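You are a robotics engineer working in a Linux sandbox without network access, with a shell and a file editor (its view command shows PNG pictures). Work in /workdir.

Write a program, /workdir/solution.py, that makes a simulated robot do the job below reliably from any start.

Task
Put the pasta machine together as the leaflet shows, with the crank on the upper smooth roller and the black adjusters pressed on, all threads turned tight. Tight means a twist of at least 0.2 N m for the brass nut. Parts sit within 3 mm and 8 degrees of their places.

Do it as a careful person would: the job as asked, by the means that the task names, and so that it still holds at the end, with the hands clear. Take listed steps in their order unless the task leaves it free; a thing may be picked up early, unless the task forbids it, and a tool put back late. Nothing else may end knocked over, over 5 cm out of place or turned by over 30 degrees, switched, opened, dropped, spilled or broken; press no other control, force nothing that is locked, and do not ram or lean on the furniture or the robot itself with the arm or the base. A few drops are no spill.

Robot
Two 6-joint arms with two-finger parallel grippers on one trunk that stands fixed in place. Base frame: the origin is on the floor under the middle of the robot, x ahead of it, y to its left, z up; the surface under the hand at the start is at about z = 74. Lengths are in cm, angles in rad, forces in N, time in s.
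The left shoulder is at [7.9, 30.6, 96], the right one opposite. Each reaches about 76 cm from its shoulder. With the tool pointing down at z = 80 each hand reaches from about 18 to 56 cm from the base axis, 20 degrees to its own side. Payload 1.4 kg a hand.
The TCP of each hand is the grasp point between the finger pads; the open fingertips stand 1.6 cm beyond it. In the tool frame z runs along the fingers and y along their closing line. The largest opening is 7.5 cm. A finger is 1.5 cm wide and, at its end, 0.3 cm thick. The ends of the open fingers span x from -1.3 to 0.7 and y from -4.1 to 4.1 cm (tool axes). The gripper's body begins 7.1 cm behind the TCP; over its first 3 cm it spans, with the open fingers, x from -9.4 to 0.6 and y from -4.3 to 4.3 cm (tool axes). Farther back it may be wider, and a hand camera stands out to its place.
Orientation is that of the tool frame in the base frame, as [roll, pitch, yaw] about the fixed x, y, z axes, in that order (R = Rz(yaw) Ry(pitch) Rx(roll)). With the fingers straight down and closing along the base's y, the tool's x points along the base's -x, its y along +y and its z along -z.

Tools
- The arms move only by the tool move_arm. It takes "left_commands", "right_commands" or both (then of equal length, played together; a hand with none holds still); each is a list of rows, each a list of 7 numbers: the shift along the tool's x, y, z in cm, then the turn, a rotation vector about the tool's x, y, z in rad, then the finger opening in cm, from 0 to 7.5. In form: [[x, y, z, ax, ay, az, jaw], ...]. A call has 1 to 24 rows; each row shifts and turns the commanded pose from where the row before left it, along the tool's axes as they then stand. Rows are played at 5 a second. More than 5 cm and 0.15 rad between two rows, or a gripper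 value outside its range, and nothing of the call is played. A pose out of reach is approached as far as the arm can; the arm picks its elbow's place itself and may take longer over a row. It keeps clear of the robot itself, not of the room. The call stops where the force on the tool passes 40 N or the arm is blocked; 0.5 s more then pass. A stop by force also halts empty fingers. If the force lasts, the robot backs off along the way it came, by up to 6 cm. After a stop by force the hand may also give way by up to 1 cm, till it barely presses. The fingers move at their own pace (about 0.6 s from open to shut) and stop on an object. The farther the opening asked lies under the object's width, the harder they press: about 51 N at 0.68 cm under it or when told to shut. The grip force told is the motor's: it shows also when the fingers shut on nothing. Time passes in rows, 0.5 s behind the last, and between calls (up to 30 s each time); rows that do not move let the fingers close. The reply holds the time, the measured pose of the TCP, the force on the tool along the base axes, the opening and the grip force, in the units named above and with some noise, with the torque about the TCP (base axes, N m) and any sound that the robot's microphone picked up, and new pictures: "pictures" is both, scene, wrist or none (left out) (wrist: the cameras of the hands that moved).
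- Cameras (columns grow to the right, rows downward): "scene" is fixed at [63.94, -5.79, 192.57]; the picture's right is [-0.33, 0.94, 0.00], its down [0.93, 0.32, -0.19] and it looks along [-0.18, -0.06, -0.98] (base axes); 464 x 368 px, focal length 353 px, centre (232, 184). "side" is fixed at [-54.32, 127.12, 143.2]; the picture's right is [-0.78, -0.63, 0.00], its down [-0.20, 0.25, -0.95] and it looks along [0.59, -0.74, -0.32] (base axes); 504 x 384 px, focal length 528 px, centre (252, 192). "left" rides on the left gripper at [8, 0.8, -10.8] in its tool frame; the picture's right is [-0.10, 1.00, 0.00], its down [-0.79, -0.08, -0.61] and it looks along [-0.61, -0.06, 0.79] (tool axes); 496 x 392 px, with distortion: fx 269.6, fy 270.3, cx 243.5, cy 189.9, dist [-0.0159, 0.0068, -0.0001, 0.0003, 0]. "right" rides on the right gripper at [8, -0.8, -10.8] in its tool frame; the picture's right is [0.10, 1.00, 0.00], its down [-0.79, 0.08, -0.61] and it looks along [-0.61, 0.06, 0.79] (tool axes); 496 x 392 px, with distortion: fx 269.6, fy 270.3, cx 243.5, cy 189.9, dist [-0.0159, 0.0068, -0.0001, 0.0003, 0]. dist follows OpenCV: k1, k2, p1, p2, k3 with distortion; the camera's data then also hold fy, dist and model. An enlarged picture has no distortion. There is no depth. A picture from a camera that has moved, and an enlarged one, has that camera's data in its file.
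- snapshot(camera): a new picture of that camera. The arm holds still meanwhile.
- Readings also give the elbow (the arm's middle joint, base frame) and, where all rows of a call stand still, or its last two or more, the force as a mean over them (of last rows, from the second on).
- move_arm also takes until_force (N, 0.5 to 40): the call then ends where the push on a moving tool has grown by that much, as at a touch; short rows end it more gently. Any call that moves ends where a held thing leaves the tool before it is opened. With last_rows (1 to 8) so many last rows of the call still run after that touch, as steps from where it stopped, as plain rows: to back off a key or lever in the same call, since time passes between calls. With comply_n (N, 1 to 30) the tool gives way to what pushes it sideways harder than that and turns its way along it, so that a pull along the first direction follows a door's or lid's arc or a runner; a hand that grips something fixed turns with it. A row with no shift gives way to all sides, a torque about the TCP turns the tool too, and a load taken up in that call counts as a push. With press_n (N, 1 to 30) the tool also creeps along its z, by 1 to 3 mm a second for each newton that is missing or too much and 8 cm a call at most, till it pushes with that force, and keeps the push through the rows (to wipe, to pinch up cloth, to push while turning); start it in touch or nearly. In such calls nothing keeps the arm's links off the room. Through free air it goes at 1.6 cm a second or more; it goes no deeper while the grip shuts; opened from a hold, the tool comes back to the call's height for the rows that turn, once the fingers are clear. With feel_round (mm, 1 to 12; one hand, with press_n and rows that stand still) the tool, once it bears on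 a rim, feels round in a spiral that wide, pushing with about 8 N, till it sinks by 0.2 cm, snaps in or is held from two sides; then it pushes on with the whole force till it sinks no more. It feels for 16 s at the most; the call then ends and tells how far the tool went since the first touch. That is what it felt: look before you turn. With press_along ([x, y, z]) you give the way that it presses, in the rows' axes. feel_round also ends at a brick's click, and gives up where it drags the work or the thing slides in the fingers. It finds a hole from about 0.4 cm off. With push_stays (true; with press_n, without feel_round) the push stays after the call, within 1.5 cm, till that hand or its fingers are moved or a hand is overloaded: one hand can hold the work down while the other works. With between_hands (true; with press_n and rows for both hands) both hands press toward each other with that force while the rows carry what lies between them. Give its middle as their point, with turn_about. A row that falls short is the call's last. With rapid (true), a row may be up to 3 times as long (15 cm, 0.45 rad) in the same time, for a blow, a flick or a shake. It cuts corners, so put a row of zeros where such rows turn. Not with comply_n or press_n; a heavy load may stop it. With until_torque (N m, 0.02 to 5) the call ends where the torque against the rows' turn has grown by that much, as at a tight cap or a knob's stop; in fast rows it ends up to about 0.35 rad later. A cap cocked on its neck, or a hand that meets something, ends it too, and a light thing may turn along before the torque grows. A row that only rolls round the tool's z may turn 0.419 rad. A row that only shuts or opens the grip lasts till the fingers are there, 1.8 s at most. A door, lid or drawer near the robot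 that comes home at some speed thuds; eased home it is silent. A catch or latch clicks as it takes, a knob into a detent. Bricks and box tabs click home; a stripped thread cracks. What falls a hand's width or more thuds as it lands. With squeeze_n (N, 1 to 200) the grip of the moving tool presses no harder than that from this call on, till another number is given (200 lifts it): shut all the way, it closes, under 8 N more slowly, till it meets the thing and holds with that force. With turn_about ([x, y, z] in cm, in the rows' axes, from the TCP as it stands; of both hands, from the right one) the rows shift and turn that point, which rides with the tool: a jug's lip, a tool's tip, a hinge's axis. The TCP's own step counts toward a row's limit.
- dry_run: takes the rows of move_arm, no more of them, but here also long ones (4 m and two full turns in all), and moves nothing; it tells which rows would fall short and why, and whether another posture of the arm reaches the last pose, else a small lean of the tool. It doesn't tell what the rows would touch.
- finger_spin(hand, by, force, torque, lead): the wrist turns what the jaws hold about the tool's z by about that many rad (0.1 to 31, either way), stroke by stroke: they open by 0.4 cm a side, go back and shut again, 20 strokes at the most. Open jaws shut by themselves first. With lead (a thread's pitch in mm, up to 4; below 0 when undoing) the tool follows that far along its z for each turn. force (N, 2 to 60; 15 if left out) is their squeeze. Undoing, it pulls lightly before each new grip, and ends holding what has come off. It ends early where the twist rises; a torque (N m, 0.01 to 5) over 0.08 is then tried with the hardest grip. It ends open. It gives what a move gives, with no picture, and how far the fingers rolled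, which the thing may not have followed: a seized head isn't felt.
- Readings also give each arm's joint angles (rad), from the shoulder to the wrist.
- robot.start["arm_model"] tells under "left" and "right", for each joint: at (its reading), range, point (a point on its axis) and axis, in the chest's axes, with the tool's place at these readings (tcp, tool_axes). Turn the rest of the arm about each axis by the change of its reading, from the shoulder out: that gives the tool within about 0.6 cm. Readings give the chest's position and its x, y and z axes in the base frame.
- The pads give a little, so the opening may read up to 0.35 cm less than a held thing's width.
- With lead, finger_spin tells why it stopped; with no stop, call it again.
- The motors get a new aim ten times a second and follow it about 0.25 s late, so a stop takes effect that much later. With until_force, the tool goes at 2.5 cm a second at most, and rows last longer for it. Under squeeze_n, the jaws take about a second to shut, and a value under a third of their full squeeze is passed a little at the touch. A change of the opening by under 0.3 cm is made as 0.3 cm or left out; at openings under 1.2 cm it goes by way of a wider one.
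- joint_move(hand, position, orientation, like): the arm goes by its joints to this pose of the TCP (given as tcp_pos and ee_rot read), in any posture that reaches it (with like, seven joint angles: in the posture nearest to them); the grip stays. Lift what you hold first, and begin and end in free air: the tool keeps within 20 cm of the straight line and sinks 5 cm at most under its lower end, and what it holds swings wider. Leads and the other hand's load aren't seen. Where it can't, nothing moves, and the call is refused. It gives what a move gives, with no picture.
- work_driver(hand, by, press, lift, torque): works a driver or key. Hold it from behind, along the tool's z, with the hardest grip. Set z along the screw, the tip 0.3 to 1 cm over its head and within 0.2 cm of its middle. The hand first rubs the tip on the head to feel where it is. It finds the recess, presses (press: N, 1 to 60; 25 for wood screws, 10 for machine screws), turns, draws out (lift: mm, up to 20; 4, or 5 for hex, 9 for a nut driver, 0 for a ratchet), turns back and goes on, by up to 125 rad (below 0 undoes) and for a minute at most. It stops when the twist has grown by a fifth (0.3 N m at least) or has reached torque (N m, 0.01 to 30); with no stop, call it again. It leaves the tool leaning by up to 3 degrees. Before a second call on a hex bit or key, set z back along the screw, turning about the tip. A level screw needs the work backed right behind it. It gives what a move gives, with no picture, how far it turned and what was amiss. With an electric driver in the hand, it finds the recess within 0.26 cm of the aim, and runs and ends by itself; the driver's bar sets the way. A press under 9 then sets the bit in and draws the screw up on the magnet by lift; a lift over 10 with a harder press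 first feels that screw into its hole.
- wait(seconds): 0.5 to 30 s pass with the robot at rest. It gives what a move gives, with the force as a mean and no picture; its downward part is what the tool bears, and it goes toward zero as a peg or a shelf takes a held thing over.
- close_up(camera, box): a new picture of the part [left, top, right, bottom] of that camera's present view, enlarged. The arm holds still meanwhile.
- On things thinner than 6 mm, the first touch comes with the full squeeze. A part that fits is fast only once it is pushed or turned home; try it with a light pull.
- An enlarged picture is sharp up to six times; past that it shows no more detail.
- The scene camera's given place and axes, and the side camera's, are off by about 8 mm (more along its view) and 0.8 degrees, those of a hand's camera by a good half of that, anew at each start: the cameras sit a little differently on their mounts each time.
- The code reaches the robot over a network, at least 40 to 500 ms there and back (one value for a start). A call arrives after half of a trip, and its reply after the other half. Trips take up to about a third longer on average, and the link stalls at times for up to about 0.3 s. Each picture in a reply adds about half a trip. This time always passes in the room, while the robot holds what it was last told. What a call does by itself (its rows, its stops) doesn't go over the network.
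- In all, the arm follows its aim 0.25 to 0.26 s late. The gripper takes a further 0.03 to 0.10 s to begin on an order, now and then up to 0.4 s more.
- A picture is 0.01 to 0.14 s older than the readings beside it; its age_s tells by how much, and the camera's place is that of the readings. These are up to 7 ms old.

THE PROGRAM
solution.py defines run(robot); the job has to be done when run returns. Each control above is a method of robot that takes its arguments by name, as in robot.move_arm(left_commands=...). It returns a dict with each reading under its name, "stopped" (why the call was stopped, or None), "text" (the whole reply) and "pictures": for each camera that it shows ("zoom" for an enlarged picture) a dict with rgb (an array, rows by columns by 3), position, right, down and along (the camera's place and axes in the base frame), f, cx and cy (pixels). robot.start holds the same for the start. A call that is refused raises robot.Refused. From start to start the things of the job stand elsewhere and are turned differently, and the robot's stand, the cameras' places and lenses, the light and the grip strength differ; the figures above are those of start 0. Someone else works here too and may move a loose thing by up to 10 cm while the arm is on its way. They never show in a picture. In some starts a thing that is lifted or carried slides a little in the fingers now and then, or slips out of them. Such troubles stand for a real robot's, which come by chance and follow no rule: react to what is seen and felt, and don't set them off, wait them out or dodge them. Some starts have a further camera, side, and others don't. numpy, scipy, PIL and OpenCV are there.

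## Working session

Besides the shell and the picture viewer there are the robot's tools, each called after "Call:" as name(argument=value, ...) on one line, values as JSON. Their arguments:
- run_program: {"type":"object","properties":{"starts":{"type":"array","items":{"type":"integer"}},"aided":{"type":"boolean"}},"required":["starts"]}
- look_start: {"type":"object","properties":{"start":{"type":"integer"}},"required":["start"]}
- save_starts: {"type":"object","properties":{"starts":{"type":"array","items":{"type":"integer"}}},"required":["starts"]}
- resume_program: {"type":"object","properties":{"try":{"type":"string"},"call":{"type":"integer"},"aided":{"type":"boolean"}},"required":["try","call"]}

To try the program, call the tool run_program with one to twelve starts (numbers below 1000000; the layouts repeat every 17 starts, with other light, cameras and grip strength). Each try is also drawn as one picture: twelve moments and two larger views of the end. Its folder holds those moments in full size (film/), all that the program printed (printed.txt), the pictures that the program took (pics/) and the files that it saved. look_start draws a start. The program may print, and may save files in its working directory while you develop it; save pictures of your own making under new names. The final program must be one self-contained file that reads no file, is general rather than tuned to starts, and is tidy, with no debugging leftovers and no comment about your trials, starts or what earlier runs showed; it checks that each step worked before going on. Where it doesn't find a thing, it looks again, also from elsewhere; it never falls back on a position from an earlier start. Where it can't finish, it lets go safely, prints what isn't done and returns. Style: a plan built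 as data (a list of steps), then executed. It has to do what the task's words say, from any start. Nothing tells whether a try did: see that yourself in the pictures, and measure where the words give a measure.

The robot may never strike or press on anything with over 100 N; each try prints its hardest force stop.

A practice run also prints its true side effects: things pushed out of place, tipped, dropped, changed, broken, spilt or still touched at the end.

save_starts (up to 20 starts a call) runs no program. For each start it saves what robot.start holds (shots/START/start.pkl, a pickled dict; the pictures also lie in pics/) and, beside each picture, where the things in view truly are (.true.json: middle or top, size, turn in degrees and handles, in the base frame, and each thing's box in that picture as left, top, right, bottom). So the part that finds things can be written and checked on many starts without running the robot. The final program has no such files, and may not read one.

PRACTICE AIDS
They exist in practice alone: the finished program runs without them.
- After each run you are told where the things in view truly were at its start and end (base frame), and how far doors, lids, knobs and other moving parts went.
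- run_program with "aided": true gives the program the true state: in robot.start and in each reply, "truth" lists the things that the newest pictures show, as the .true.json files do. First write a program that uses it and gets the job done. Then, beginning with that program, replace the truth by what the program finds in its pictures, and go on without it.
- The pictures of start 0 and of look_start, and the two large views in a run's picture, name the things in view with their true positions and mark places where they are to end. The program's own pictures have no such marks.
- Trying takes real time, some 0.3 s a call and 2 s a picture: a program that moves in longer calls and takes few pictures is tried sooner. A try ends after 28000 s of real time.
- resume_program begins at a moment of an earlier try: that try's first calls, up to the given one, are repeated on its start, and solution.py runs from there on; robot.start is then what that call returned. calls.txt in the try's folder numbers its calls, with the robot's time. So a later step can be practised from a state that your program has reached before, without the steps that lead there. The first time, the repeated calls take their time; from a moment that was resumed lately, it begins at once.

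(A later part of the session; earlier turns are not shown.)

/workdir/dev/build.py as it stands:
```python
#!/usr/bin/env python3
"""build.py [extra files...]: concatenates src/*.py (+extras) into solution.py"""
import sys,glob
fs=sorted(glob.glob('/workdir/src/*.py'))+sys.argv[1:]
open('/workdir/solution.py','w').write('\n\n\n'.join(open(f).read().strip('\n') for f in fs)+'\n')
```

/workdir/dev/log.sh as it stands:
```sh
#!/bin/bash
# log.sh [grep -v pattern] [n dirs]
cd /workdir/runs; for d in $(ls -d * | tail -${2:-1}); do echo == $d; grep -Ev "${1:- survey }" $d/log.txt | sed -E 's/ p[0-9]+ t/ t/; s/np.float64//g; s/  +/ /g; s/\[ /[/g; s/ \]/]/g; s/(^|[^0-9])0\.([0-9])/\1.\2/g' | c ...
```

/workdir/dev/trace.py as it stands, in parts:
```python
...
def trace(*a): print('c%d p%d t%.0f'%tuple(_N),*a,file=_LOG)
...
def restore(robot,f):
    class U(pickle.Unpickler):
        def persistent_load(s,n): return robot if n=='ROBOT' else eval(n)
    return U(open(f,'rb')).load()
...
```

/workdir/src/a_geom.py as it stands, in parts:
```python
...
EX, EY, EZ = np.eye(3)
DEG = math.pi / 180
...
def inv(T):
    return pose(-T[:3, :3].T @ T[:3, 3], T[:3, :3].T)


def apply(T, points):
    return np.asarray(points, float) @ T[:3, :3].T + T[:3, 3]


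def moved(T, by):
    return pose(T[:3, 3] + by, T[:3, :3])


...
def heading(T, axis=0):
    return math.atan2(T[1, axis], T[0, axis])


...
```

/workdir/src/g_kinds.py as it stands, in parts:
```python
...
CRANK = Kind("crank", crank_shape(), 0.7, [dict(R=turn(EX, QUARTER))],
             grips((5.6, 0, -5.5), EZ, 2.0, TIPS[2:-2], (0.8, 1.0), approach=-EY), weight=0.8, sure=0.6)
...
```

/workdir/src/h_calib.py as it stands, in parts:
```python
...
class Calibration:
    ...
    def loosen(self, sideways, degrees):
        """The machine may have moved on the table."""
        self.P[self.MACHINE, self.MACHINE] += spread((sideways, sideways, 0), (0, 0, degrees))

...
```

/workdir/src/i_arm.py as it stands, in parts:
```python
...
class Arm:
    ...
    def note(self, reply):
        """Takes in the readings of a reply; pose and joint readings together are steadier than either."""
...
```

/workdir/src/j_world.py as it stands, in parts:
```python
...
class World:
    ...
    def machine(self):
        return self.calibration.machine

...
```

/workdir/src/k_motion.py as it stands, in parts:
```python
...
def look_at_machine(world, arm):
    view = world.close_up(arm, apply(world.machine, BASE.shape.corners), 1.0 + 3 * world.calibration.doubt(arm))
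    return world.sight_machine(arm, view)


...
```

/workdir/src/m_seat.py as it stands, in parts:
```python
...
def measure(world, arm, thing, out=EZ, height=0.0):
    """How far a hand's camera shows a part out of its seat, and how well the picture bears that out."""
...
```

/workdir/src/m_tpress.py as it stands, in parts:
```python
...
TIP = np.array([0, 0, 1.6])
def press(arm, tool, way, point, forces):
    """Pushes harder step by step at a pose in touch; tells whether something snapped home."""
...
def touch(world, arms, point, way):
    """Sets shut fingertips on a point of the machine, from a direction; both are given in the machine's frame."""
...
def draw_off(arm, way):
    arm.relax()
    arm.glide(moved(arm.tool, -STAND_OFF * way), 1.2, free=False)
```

View /tmp/b.png

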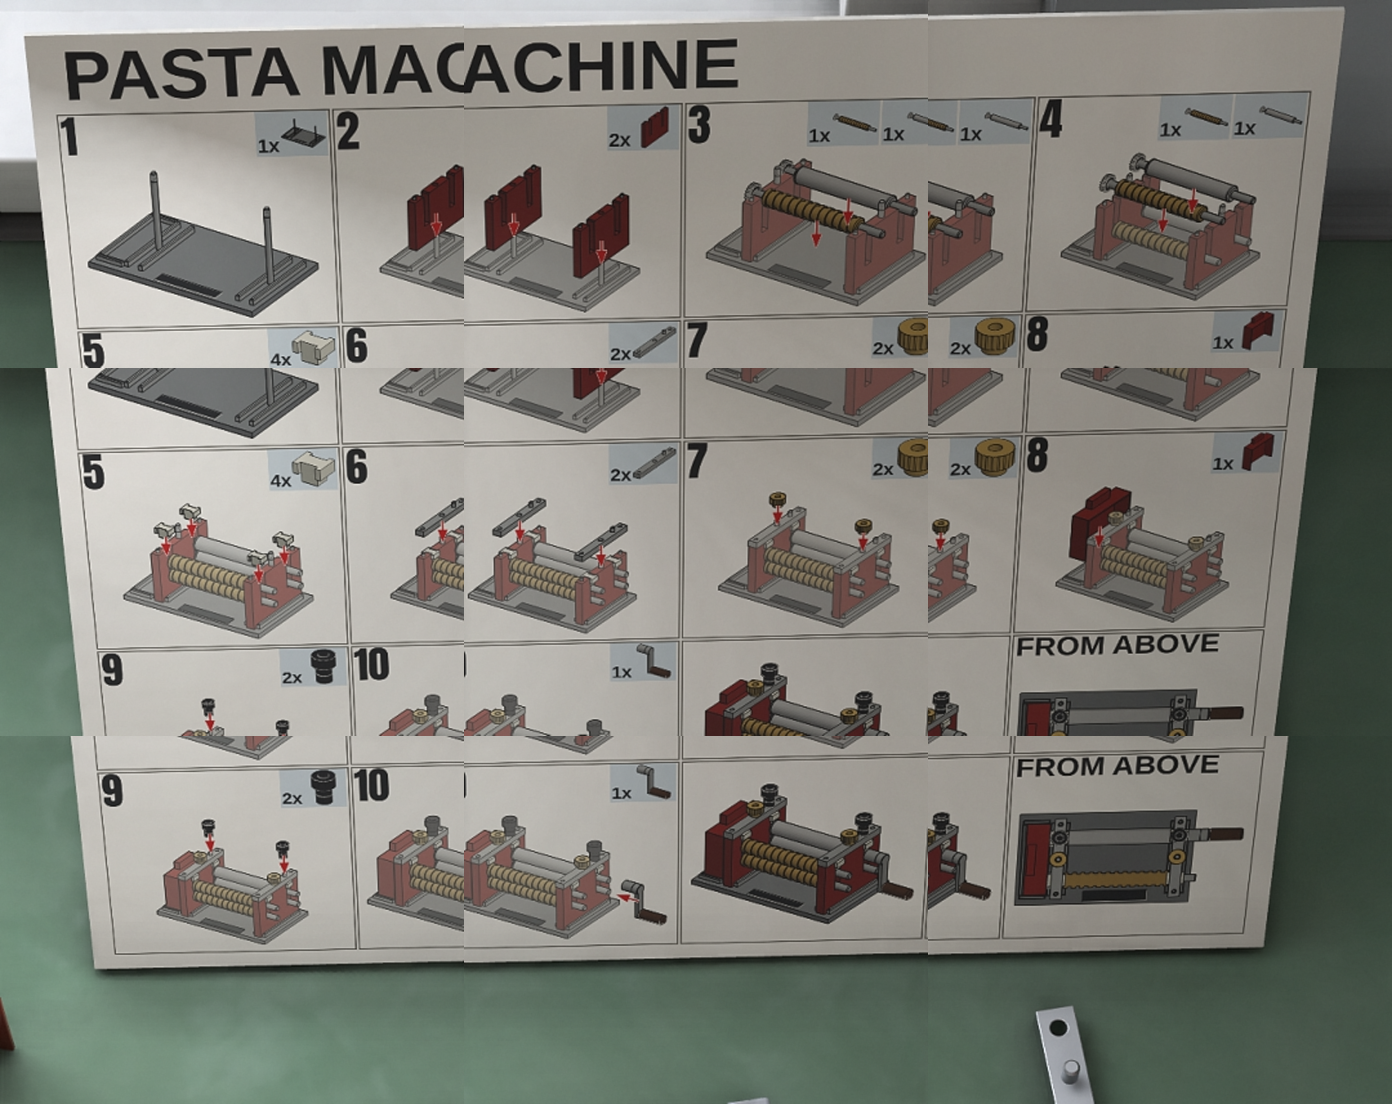

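```bash
cd /workdir; dev/log.sh | tail -60; sed -n '/^def main/,$p' solution.py; tail -12 runs/035_start20/calls.txt | cut -c1-200
```

```text
== 035_start20
c3 t1301 thing crank score .57 [.19 -.22 -.12] turn .4 [42.31 -45.12 74.98]
c3 t1301 pick right crank off .33 .4 room .13 margin .94
c8 t1309 held crank support .73 seen 231 [.14 .04 .05] [-.47 .81 -.12] width 1.85
c8 t1309 grasp [[.92, -.38, .0, -4.99], [-.0, -.01, 1.0, 5.58], [-.38, -.92, -.01, 3.06], [.0, .0, .0, 1.0]] q [-.46 .47 2.09 .21 1.59 .04]
c10 t1314 sight right support .53 seen 404 strain .6 [0. -.03 .01] [-.02 -.02 -.07]
c10 t1314 held crank support .60 seen 227 [0. .01 -0.] [-.09 -.06 -.02] width 1.85
c10 t1314 held crank support .61 seen 230 [-.07 .04 .1] [1.02 -.28 -.64] width 1.85
c10 t1314 CHECKPOINT hover real 58 cpu 2
c11 t1317 move [2.4 .9] [0. 0. 0.] .0 -> [1.12 -.07 -.16] [.07 -.52 .22] [-3.3, -1.2, -1.4]
c12 t1317 sight right support .51 seen 537 strain 1.8 [0. -.02 .04] [.04 -.02 -.07]
c12 t1317 held crank support .64 seen 227 [.01 .01 .01] [-.03 .02 -.09] width 1.85
c12 t1317 in touch [1.13 -.07 -.14] [.08 -.51 .28]
c13 t1319 move .3 [0. -.03 -.07] .0 -> [.47 -.1 -.16] [.08 -.32 .34] [-2.8, -1.3, -1.0]
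c14 t1320 move -.7 [0. -.05 -.08] .0 -> [-.19 -.01 -.15] [-.07 -.36 .2] [-3.0, -3.3, -.9]
c14 t1320 CHECKPOINT touch real 75 cpu 2
c15 t1321 press 3 [1.4, -4.3, -2.0] [.01 .17 .15] [18.06 -47.52 11.74 -47.54 -79.3 33.02]
c16 t1322 press 6 [1.8, -6.6, -2.3] [0. .12 .1] [32.43 -48.41 8.35 -69.62 -131.81 46.77]
c17 t1322 sight right support .70 seen 598 strain 3.1 [-0. -.04 .07] [.01 .01 -.01]
c17 t1322 held crank support .64 seen 226 [-.11 -.01 .06] [.05 -.11 -.2] width 1.85
c17 t1322 seen [-.13 .01 -.02] [44.35 .59 74.11]
c22 t1331 measure crank support .25 seen 354 [.44 -.01 -0.] [-.13 .4 -.32]
c22 t1331 CHECKPOINT released real 100 cpu 2
c23 t1331 measure crank support .34 seen 302 [.44 -.01 -0.] [-.15 .11 -.41]
c23 t1331 push pose right [[-.9, .4, .15], [.23, .14, .96], [.36, .91, -.21]] give [.1 -0. -0. -0. -.02 .01] q [-.01 .96 1.8 -.21 .26 .99]
c25 t1336 sight right support .36 seen 408 strain 1.6 [-.08 .04 -0.] [-.01 .06 .05]
c29 t1342 CHECKPOINT touch2 real 114 cpu 3
c30 t1343 press 4 [-.4, -6.0, .7] [-.05 .25 -.06] [30.29 -3.33 19.18 -33.91 23.95 22.69]
c31 t1344 press 8 [-.9, -8.4, 4.1] [-.01 .21 -.08] [49.64 -3.09 4.21 -6.61 22.97 -7.06]
c32 t1346 press 12 [-1.1, -12.4, 2.8] [.03 .13 -.11] [68.07 -4.72 5.78 12.55 21.43 28.05]
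c33 t1347 press 16 [1.3, -16.8, -1.1] [-.03 .08 -.18] [87.15 -32.76 17.51 -32.76 15.93 2.89]
c34 t1348 press 20 [-1.8, -21.0, 1.6] [-.01 .03 -.2] [106.38 29.33 2.15 17.45 13.02 31.84]
c35 t1349 press 24 [-2.4, -23.6, 2.5] [.03 -.01 -.19] [125.45 29.11 -8.95 3.05 10.08 9.01]
c38 t1352 sight right support .81 seen 392 strain 12.3 [.05 -.3 .22] [.19 -.11 .74]
c39 t1352 measure crank support .61 seen 353 [.02 -.01 -.02] [-.33 .66 -.61]
c39 t1352 END real 150 cpu 3
def main(robot):
    world=restore(robot,'/workdir/runs/033_start20/state_19.pkl')
    for a in world.arms.values(): a.heard=''
    seat=SEATS[17]
    arm,T=fetch(world,seat); s=Seating(world,arm,seat,T)
    trace('grasp',arm.grasp.round(2).tolist(),'q',arm.q)
    s.approach(); checkpoint(world,'hover')
    for k in range(12):
        s.tap(2.1,k); s.look_in_touch(2.1 if s.height>1.7 else s.height)
        if s.height<1.5: break
    s.move(.3,s.aside/2); s.move(-.7,s.aside/2)
    checkpoint(world,'touch')
    way=-world.machine[:3,0]
    press(arm,s.tool(s.height-.2),way,arm.grasp[:3,3],(3,6))
    v=s.picture(); b=s.fit_part(v,np.array([min(2,max(0,s.height)),0,0]),.4,.04); trace('   seen',(inv(world.machine)@b.T-s.T)[:3,3],world.machine[:3,3])
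    crank=s.release(); robot.wait(seconds=3); measure(world,arm,crank,EX); checkpoint(world,'released')
    crank.seat=shift(9.1,3.5,8.1); measure(world,arm,crank,EX)
    arm,tool=touch(world,[arm],(12.3,3.5,8.1),-EX); checkpoint(world,'touch2')
    press(arm,tool,way,TIP,(4,8,12,16,20,24))
    draw_off(arm,way); world.calibration.loosen(1,3); look_at_machine(world,arm); measure(world,arm,crank,EX)
765 1340.5 s move_arm
766 1342.2 s move_arm
767 1343.4 s move_arm
768 1344.5 s move_arm
769 1345.7 s move_arm
770 1346.8 s move_arm
771 1348.0 s move_arm
772 1349.1 s move_arm
773 1350.1 s move_arm
774 1352.0 s move_arm
775 1352.1 s close_up
776 1352.3 s close_up
```

```bash
cd /workdir; cat > /tmp/x.py <<'EOF'
def main(robot):
    world=restore(robot,'/workdir/runs/035_start20/state_29.pkl')
    arm=world.arms['right']; way=-world.machine[:3,0]
    tool=moved(arm.tool,0.2*way)
    for f in (8,16,22,26,30,33,36):
        if press(arm,tool,way,TIP,(f,)): trace('SNAP'); break
        trace(apply(inv(world.machine),apply(arm.tool,TIP)))
        if arm.adrift: break
    draw_off(arm,way); world.calibration.loosen(1,3); look_at_machine(world,arm)
    crank=[t for t in world.things if t.kind is CRANK][0]; measure(world,arm,crank,EX); trace(world.machine[:3,3],heading(world.machine)/DEG)
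EOF
python3 dev/build.py dev/trace.py /tmp/x.py
```

```text
(no output)
```

Call:
resume_program(try="035_start20", call=766)

```text
start 20: the program ran to its end; ended at 1354 s after 11 calls; force stops 0; side effects: none; picture: runs/036_start20/film.png
truly, at the start (base frame, cm): machine base middle [57.3, 5.9, 80.6], turned -92.0 degrees; smooth roller middle [44.0, 38.6, 76.6], turned -85.0 degrees; ribbed roller middle [50.5, 39.1, 76.6], turned -85.0 degrees; smooth roller middle [63.4, 46.7, 75.5], turned 43.0 degrees; ribbed roller middle [37.5, 38.0, 76.6], turned -85.0 degrees; slide block middle [40.6, 24.5, 75.0], turned -6.0 degrees; slide block middle [45.8, 10.5, 75.0], turned -22.0 degrees; side frame middle [60.2, -20.1, 79.9], turned -93.0 degrees; top bar middle [43.3, -20.8, 76.3], turned -88.0 degrees; slide block middle [44.4, -9.0, 75.0], turned 2.0 degrees; slide block middle [44.4, 19.4, 75.0], turned -94.0 degrees; side frame middle [59.9, -27.0, 79.9], turned -93.0 degrees; top bar middle [41.9, -26.8, 76.3], turned -103.0 degrees; gear guard middle [66.6, 26.5, 79.4], turned 119.0 degrees; crank handle middle [40.8, 1.5, 75.0], turned -90.0 degrees; brass nut middle [56.2, -12.5, 74.9], turned -134.0 degrees
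truly, at the end (base frame, cm): machine base middle [44.9, 4.4, 80.6], turned -94.0 degrees; smooth roller middle [48.2, 1.7, 79.5], turned -93.0 degrees; ribbed roller middle [41.3, 2.3, 82.1], turned -93.0 degrees; smooth roller middle [48.3, 1.9, 82.1], turned -94.0 degrees; ribbed roller middle [41.2, 2.3, 79.5], turned -93.0 degrees; slide block middle [48.8, 10.7, 83.6], turned 86.0 degrees; slide block middle [47.8, -5.9, 83.6], turned 86.0 degrees; side frame middle [45.3, 10.9, 80.3], turned -94.0 degrees; top bar middle [44.3, -5.7, 85.8], turned -94.0 degrees; slide block middle [41.8, 11.1, 83.6], turned -94.0 degrees; slide block middle [40.8, -5.6, 83.6], turned -94.0 degrees; side frame middle [44.3, -5.7, 80.3], turned -94.0 degrees; top bar middle [45.3, 10.8, 85.8], turned -94.0 degrees; gear guard middle [45.5, 13.9, 80.6], turned -93.0 degrees; crank handle middle [47.4, -10.6, 79.2], turned -94.0 degrees; brass nut middle [44.3, -5.7, 86.9], turned 62.0 degrees
```

```bash
cd /workdir; dev/log.sh
```

```text
== 036_start20
c1 t1343 press 8 [.7, -8.7, 2.6] [.06 .09 -.02] [46.91 -3.97 17.62 -36.23 20.02 26.76]
c1 t1343 [12.3 3.53 8.19]
c2 t1344 press 16 [-3.0, -16.6, 2.0] [.05 -.04 -.05] [84.65 -3.83 -13.33 -26.55 14.3 -9.7]
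c2 t1344 [12.18 3.53 8.21]
c3 t1346 press 22 [-1.8, -19.5, -.5] [.07 -.07 -.08] [105.49 -4.34 -1.94 -12.93 11.49 20.56]
c3 t1346 [12.15 3.51 8.25]
c4 t1347 press 26 [-.4, -24.3, .6] [.06 -.11 -.1] [115.21 -4.33 13.94 -26.27 8.31 33.14]
c4 t1347 [12.11 3.52 8.27]
c5 t1348 press 30 [-1.0, -24.7, 1.5] [.08 -.16 -.11] [134.23 -4.57 -13.58 18.36 5.38 2.89]
c5 t1348 [12.06 3.5 8.27]
c6 t1349 press 33 [.7, -15.8, -.2] [.56 -2.66 -.15] [92.46 -4.79 2.11 19.5 -14.64 4.88]
c6 t1349 [9.59 2.9 8.31]
c7 t1351 press 36 [6.1, -18.9, -.7] [.52 -2.7 -.19] [106.8 -4.53 31.06 22.47 -64.45 7.96]
c7 t1351 [9.54 2.94 8.35]
c10 t1354 sight right support .50 seen 375 strain 3.6 [.86 -.39 .05] [.05 -.07 -1.4]
c11 t1354 measure crank support .39 seen 332 [-.45 -.01 0.] [-.47 .17 -.47]
c11 t1354 [42.9 1.16 74.07] -91.1413975824882
c11 t1354 END real 86 cpu 1
```

```bash
cd /workdir; cat > /tmp/x.py <<'EOF'
def main(robot):
    world=restore(robot,'/workdir/runs/035_start20/state_29.pkl')
    arm=world.arms['right']; way=-world.machine[:3,0]; left=world.arms['left']
    tool=moved(arm.tool,0.2*way)
    _,t2=touch(world,[left],(-8.3,-3.0,12.0),-EZ)
    press(left,t2,-EZ,TIP,(10,20,30))
    for f in (8,16,22,26,30,33,36,39,42):
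        if press(arm,tool,way,TIP,(f,)): trace('SNAP'); break
        trace(apply(inv(world.machine),apply(arm.tool,TIP)))
        if arm.adrift: break
    draw_off(arm,way); left.note(arm.reply); draw_off(left,-EZ); world.calibration.loosen(1,3); look_at_machine(world,arm)
    crank=[t for t in world.things if t.kind is CRANK][0]; measure(world,arm,crank,EX); trace(world.machine[:3,3],heading(world.machine)/DEG)
EOF
python3 dev/build.py dev/trace.py /tmp/x.py
```

```text
(no output)
```

Call:
resume_program(try="035_start20", call=766)

```text
start 20: the program ran to its end; ended at 1370 s after 22 calls; force stops 0; side effects: none; picture: runs/037_start20/film.png
truly, at the start (base frame, cm): machine base middle [57.3, 5.9, 80.6], turned -92.0 degrees; smooth roller middle [44.0, 38.6, 76.6], turned -85.0 degrees; ribbed roller middle [50.5, 39.1, 76.6], turned -85.0 degrees; smooth roller middle [63.4, 46.7, 75.5], turned 43.0 degrees; ribbed roller middle [37.5, 38.0, 76.6], turned -85.0 degrees; slide block middle [40.6, 24.5, 75.0], turned -6.0 degrees; slide block middle [45.8, 10.5, 75.0], turned -22.0 degrees; side frame middle [60.2, -20.1, 79.9], turned -93.0 degrees; top bar middle [43.3, -20.8, 76.3], turned -88.0 degrees; slide block middle [44.4, -9.0, 75.0], turned 2.0 degrees; slide block middle [44.4, 19.4, 75.0], turned -94.0 degrees; side frame middle [59.9, -27.0, 79.9], turned -93.0 degrees; top bar middle [41.9, -26.8, 76.3], turned -103.0 degrees; gear guard middle [66.6, 26.5, 79.4], turned 119.0 degrees; crank handle middle [40.8, 1.5, 75.0], turned -90.0 degrees; brass nut middle [56.2, -12.5, 74.9], turned -134.0 degrees
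truly, at the end (base frame, cm): machine base middle [45.2, 1.8, 80.6], turned -94.0 degrees; smooth roller middle [48.6, -0.9, 79.5], turned -94.0 degrees; ribbed roller middle [41.7, -0.2, 82.1], turned -93.0 degrees; smooth roller middle [48.6, -0.6, 82.1], turned -93.0 degrees; ribbed roller middle [41.6, -0.2, 79.5], turned -93.0 degrees; slide block middle [49.1, 8.1, 83.6], turned 87.0 degrees; slide block middle [48.2, -8.5, 83.6], turned 86.0 degrees; side frame middle [45.6, 8.3, 80.3], turned -94.0 degrees; top bar middle [44.6, -8.3, 85.8], turned -94.0 degrees; slide block middle [42.2, 8.5, 83.6], turned -94.0 degrees; slide block middle [41.2, -8.1, 83.6], turned -94.0 degrees; side frame middle [44.6, -8.3, 80.3], turned -94.0 degrees; top bar middle [45.6, 8.2, 85.8], turned -94.0 degrees; gear guard middle [45.9, 11.3, 80.6], turned -94.0 degrees; crank handle middle [48.0, -13.1, 79.2], turned -94.0 degrees; brass nut middle [44.6, -8.3, 86.9], turned 61.0 degrees
```

```bash
cd /workdir; dev/log.sh
```

```text
== 037_start20
c0 t0 push pose left [[-.96, .17, .24], [.17, .99, -.04], [-.24, -.0, -.97]] give [0. .1 .07 .03 -0. 0.] q [.53 .53 1.55 .83 1.66 .35]
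c2 t1346 sight left support .80 seen 770 strain 1.7 [0. -.06 -.01] [-.07 -.02 .11]
c6 t1352 press 10 [.5, -.2, 15.3] [-.01 .01 -.15] [-2.06 62.46 59.08 -13.41 -18.08 9.32]
c7 t1353 press 20 [-.8, 1.3, 23.9] [.07 -.05 -.02] [-1.9 104.58 85.19 6.19 17.17 9.12]
c8 t1354 press 30 [-1.8, -.7, 28.3] [.19 -.01 .34] [-2.36 150.52 88.16 62.38 .98 9.49]
c9 t1355 press 8 [.5, -8.4, 1.3] [.06 .06 .02] [46.28 -5.28 17.54 -32.79 19.91 22.97]
c9 t1355 [12.28 3.53 8.16]
c10 t1356 press 16 [-1.2, -15.1, -2.0] [.09 -.02 .01] [84.75 -33.15 -11.15 3.27 9.05 4.01]
c10 t1356 [12.21 3.49 8.16]
c11 t1357 press 22 [-3.4, -18.7, .7] [.09 -.08 .01] [105.07 28.43 -10.43 -49.01 -40.79 46.09]
c11 t1357 [12.15 3.49 8.17]
c12 t1358 press 26 [-1.1, -23.6, 1.3] [.09 -.1 0.] [115.51 21.59 3.6 -33. -10.14 36.86]
c12 t1358 [12.13 3.49 8.18]
c13 t1360 press 30 [.9, -24.5, -1.3] [.1 -.16 -.02] [134.22 -38.06 18.66 8.44 5.45 12.52]
c13 t1360 [12.07 3.48 8.2]
c14 t1361 press 33 [.2, -29.8, -2.0] [.1 -.18 -.06] [148.89 -37.29 17.73 -42.32 2.82 50.56]
c14 t1361 [12.05 3.47 8.23]
c15 t1362 press 36 [-.8, -31.5, -.3] [.12 -.23 -.06] [163.06 -5.42 13.85 -32.25 .94 43.85]
c15 t1362 [12. 3.45 8.23]
c16 t1363 TEXT ['stopped in row 3 (right hand): the arm was blocked (hand on something outside); the commanded pose is now the measured one'] None
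c16 t1363 stopped right stopped in row 3 (right hand): the arm was blocked (hand on something outside); the commanded pose is now the measured one
c16 t1363 press 39 [.8, -2.1, .1] [.04 -.07 .02] [.23 .69 -.29 -1.83 -.33 1.89]
c16 t1363 [12.16 3.54 8.16]
c21 t1370 sight right support .80 seen 411 strain 13.0 [-.05 -.31 .23] [.2 -.07 .43]
c22 t1370 measure crank support .61 seen 358 [.04 .02 .02] [.07 -.17 .32]
c22 t1370 [44.57 .9 73.95] -93.01242265817557
c22 t1370 END real 97 cpu 1
```

```bash
cd /workdir
cat dev/t_plan.py; cat src/a_geom.py | sed -n 1,85p | grep -E "^(def|class|[A-Z]+ =|import|from)"; grep -nE "^(def|class|    def)" src/b_kin.py src/c_shape.py src/e_view.py
```

```text
from lib import *
cv2.setNumThreads(1)
class Fake:
    def __init__(s): s.start=start(0)
found=pickle.load(open('data/found.pkl','rb'))
def true_world(L):
    w=World(Fake()); K={k.name:k for k in KIT}; w.outline=np.array([(22,-58),(22,60),(85,60),(85,-58)],np.float32)
    for a in w.arms.values(): a.read=a.kin.solve(parking_poses(a)[0])[0][0]
    add=lambda k,T: w.things.append(Thing(Sighting(k,T,spread(.1,1),1)))
    for t in truth(L):
        n=t['name']
        if 'base' in n: w.calibration.machine=true_pose(t); w.has_machine=True
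        elif 'crank' in n: add(CRANK,pz(*t['centre'],t['yaw'])@shift(-4,-2.75,0)@turn(EX,QUARTER))
        elif 'nut' not in n:
            T=true_pose(t)
            if 'bar' in n: T=pz(*t['centre'],t['yaw'])@shift(z=-1.1)
            add(K[n],T)
    for n,T,_ in found[L+17]:
        if 'rack' in n or n in('adjuster','brass nut'): add(K[n],moved(T,(0,0,74-apply(T,K[n].shape.corners)[:,2].min())))
    return w
SEATS=[(FRAME,shift(s*8.3,0,1.2),13,0) for s in (-1,1)]+[(k,shift(0,y,z),z0,0) for z,z0 in ((5.5,7),(8.1,4.5)) for k,y in ((RIBBED,-3.5),(SMOOTH,3.5))]+[(BLOCK,shift(x,y,8.7),3,0) for x in (-8.3,8.3) for y in (-3.5,3.5)]+[(BAR,shift(x,0,10.8),3.5,0) for x in (-8.3,8.3)]+[(NUT,shift(x,0,12),2.5,200) for x in (-8.3,8.3)]+[(GUARD,shift(-11.3,0,1.2),10,0)]+[(ADJUSTER,shift(x,3.5,12),2,30) for x in (-8.3,8.3)]
for L in globals().get('LS',()):
    w=true_world(L); t0=time.time(); w.berth=pz(43,1,74,90*np.sign(heading(w.machine))); line='%d '%L
    for t in w.loose():
        if t.kind.grips and Floor(w,[],[np.vstack([apply(M,BASE.shape.corners) for M in (w.berth,w.machine)])]).room(apply(t.T,t.shape.corners)).min()<1.5:
            c=plan_move(w,t,None); line+='~'+t.kind.name.split()[-1][:3]+('' if c else '!')
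            if c: t.T=c[-1][2].choice(c[-1][1])[1]
    w.calibration.machine=w.berth
    for k,S,up,upr in SEATS:
        opts=[]
        for t in w.loose(k):
            c=plan_move(w,t,[Station(w,t,w.machine@S,(0,0,up),True,upr)])
            if c: opts.append((len(c),t,c))
            if c and len(c)==1: break
        if not opts: line+=' %s:FAIL%s'%(k.name.split()[-1][:3],[t.centre[:2].round().astype(int).tolist() for t in w.loose(k)]); continue
        _,t,c=min(opts,key=lambda o:o[0]); t.seat=S
        if len(c)>1 or k in (NUT,ADJUSTER): line+=' '+k.name.split()[-1][:2]+':'+','.join('%s%.0f%s'%(a.choice(col)[0].hand[0],math.degrees(math.acos(-(a.choice(col)[1]@a.choice(col)[2].T)[2,2])),'p'*a.choice(col)[2].poor) for a,col,b in c)
    print(line,'%.0fs'%(time.time()-t0))
import copy
import itertools
import math
import time
import cv2
import numpy as np
from scipy import ndimage
from scipy.spatial.transform import Rotation
class Trouble(Exception):
HANDS = ("left", "right")
DEG = math.pi / 180
def unit(v):
def rot(vector):
def rotvec(R):
def pose(p=(0, 0, 0), R=None):
def turn(axis, angle):
def shift(x=0.0, y=0.0, z=0.0):
def inv(T):
def apply(T, points):
def moved(T, by):
def gap(A, B):
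def between(A, B, s):
def heading(T, axis=0):
def wrap(angle):
def tool_pose(p, yaw=0.0, pitch=0.0, roll=0.0):
src/b_kin.py:3:class Kinematics:
src/b_kin.py:10:    def __init__(self, start, hand):
src/b_kin.py:17:    def solve(self, T):
src/b_kin.py:46:    def margin(self, T):
src/b_kin.py:49:    def chain(self, q):
src/b_kin.py:65:    def forward(self, q):
src/b_kin.py:68:    def jacobian(self, q, point):
src/b_kin.py:73:    def holding_torque(self, q):
src/b_kin.py:81:def read_pose(reply, hand):
src/b_kin.py:85:def read_joints(reply, hand):
src/c_shape.py:7:class Shape:
src/c_shape.py:10:    def __init__(self, spacing=0.2):
src/c_shape.py:14:    def tint(self, paint, x=0.0, y=0.0, z=0.0):
src/c_shape.py:20:    def block(self, x, y, z):
src/c_shape.py:25:    def line(self, a, b, n1, n2, count=None, soft=False):
src/c_shape.py:34:    def prism(self, axis, outline, low, high, caps=(True, True), sides=True, soft=False):
src/c_shape.py:48:    def box(self, x, y, z, **which):
src/c_shape.py:52:    def circle(self, axis, centre, level, radius, n1=(0, 1), n2=(1, 0), soft=False):
src/c_shape.py:63:    def rod(self, axis, centre, low, high, radius, rims=(True, True), outline=True, bevel=0.0):
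src/c_shape.py:76:    def hole(self, axis, centre, level, radius, sign=1):
src/c_shape.py:79:    def finish(self):
src/c_shape.py:96:    def surface(self, spacing):
src/c_shape.py:108:    def contour(self, eye):
src/c_shape.py:127:class Solids:
src/c_shape.py:130:    def __init__(self, placed):
src/c_shape.py:137:    def hidden(self, eye, points, slack=0.12):
src/c_shape.py:161:    def distance(self, points, within=4.0):
src/e_view.py:3:def camera_pose(picture):
src/e_view.py:8:def nudge(T, step, centre=None):
src/e_view.py:15:def offset_of(T, reference, centre=None):
src/e_view.py:21:class View:
src/e_view.py:26:    def __init__(self, picture, T=None):
src/e_view.py:39:    def tones(self):
src/e_view.py:45:    def crop(self, point, radius, most=math.inf):
src/e_view.py:59:    def project(self, points):
src/e_view.py:63:    def inside(self, pixels, border=3):
src/e_view.py:66:    def rays(self, pixels):
src/e_view.py:70:    def on_level(self, pixels, z):
src/e_view.py:74:    def scale(self, point):
src/e_view.py:78:    def mask(self, placed):
src/e_view.py:86:    def visible(self, shape, T, blockers, most=700, border=3):
src/e_view.py:99:    def normals(self, points, directions):
src/e_view.py:104:    def edge_profile(self, pixels, normals, reach):
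src/e_view.py:116:    def match(self, pixels, normals, reach):
src/e_view.py:127:    def response(self, blur):
src/e_view.py:143:    def bins(self, normals):
src/e_view.py:146:    def slide(self, pixels, normals, reach, blur):
src/e_view.py:154:class Unknown:
src/e_view.py:157:    def __init__(self, T, cov, centre=None):
src/e_view.py:164:    def offset(self):
src/e_view.py:168:    def strain(self):
src/e_view.py:172:    def pivot(self):
src/e_view.py:176:def spread(shifts, turns, R=None):
src/e_view.py:185:class Body:
src/e_view.py:188:    def __init__(self, shape, where, carrier=None, matched=True):
src/e_view.py:193:    def T(self):
src/e_view.py:198:def edge_rows(view, camera, body, edges, reach, columns):
src/e_view.py:209:    def add(unknown, gradient, at):
src/e_view.py:222:def fit(views, bodies, reaches=(8, 5, 3, 3, 2)):
src/e_view.py:271:def scatter(view, shape, T, cov, centre, others, count=6):
```

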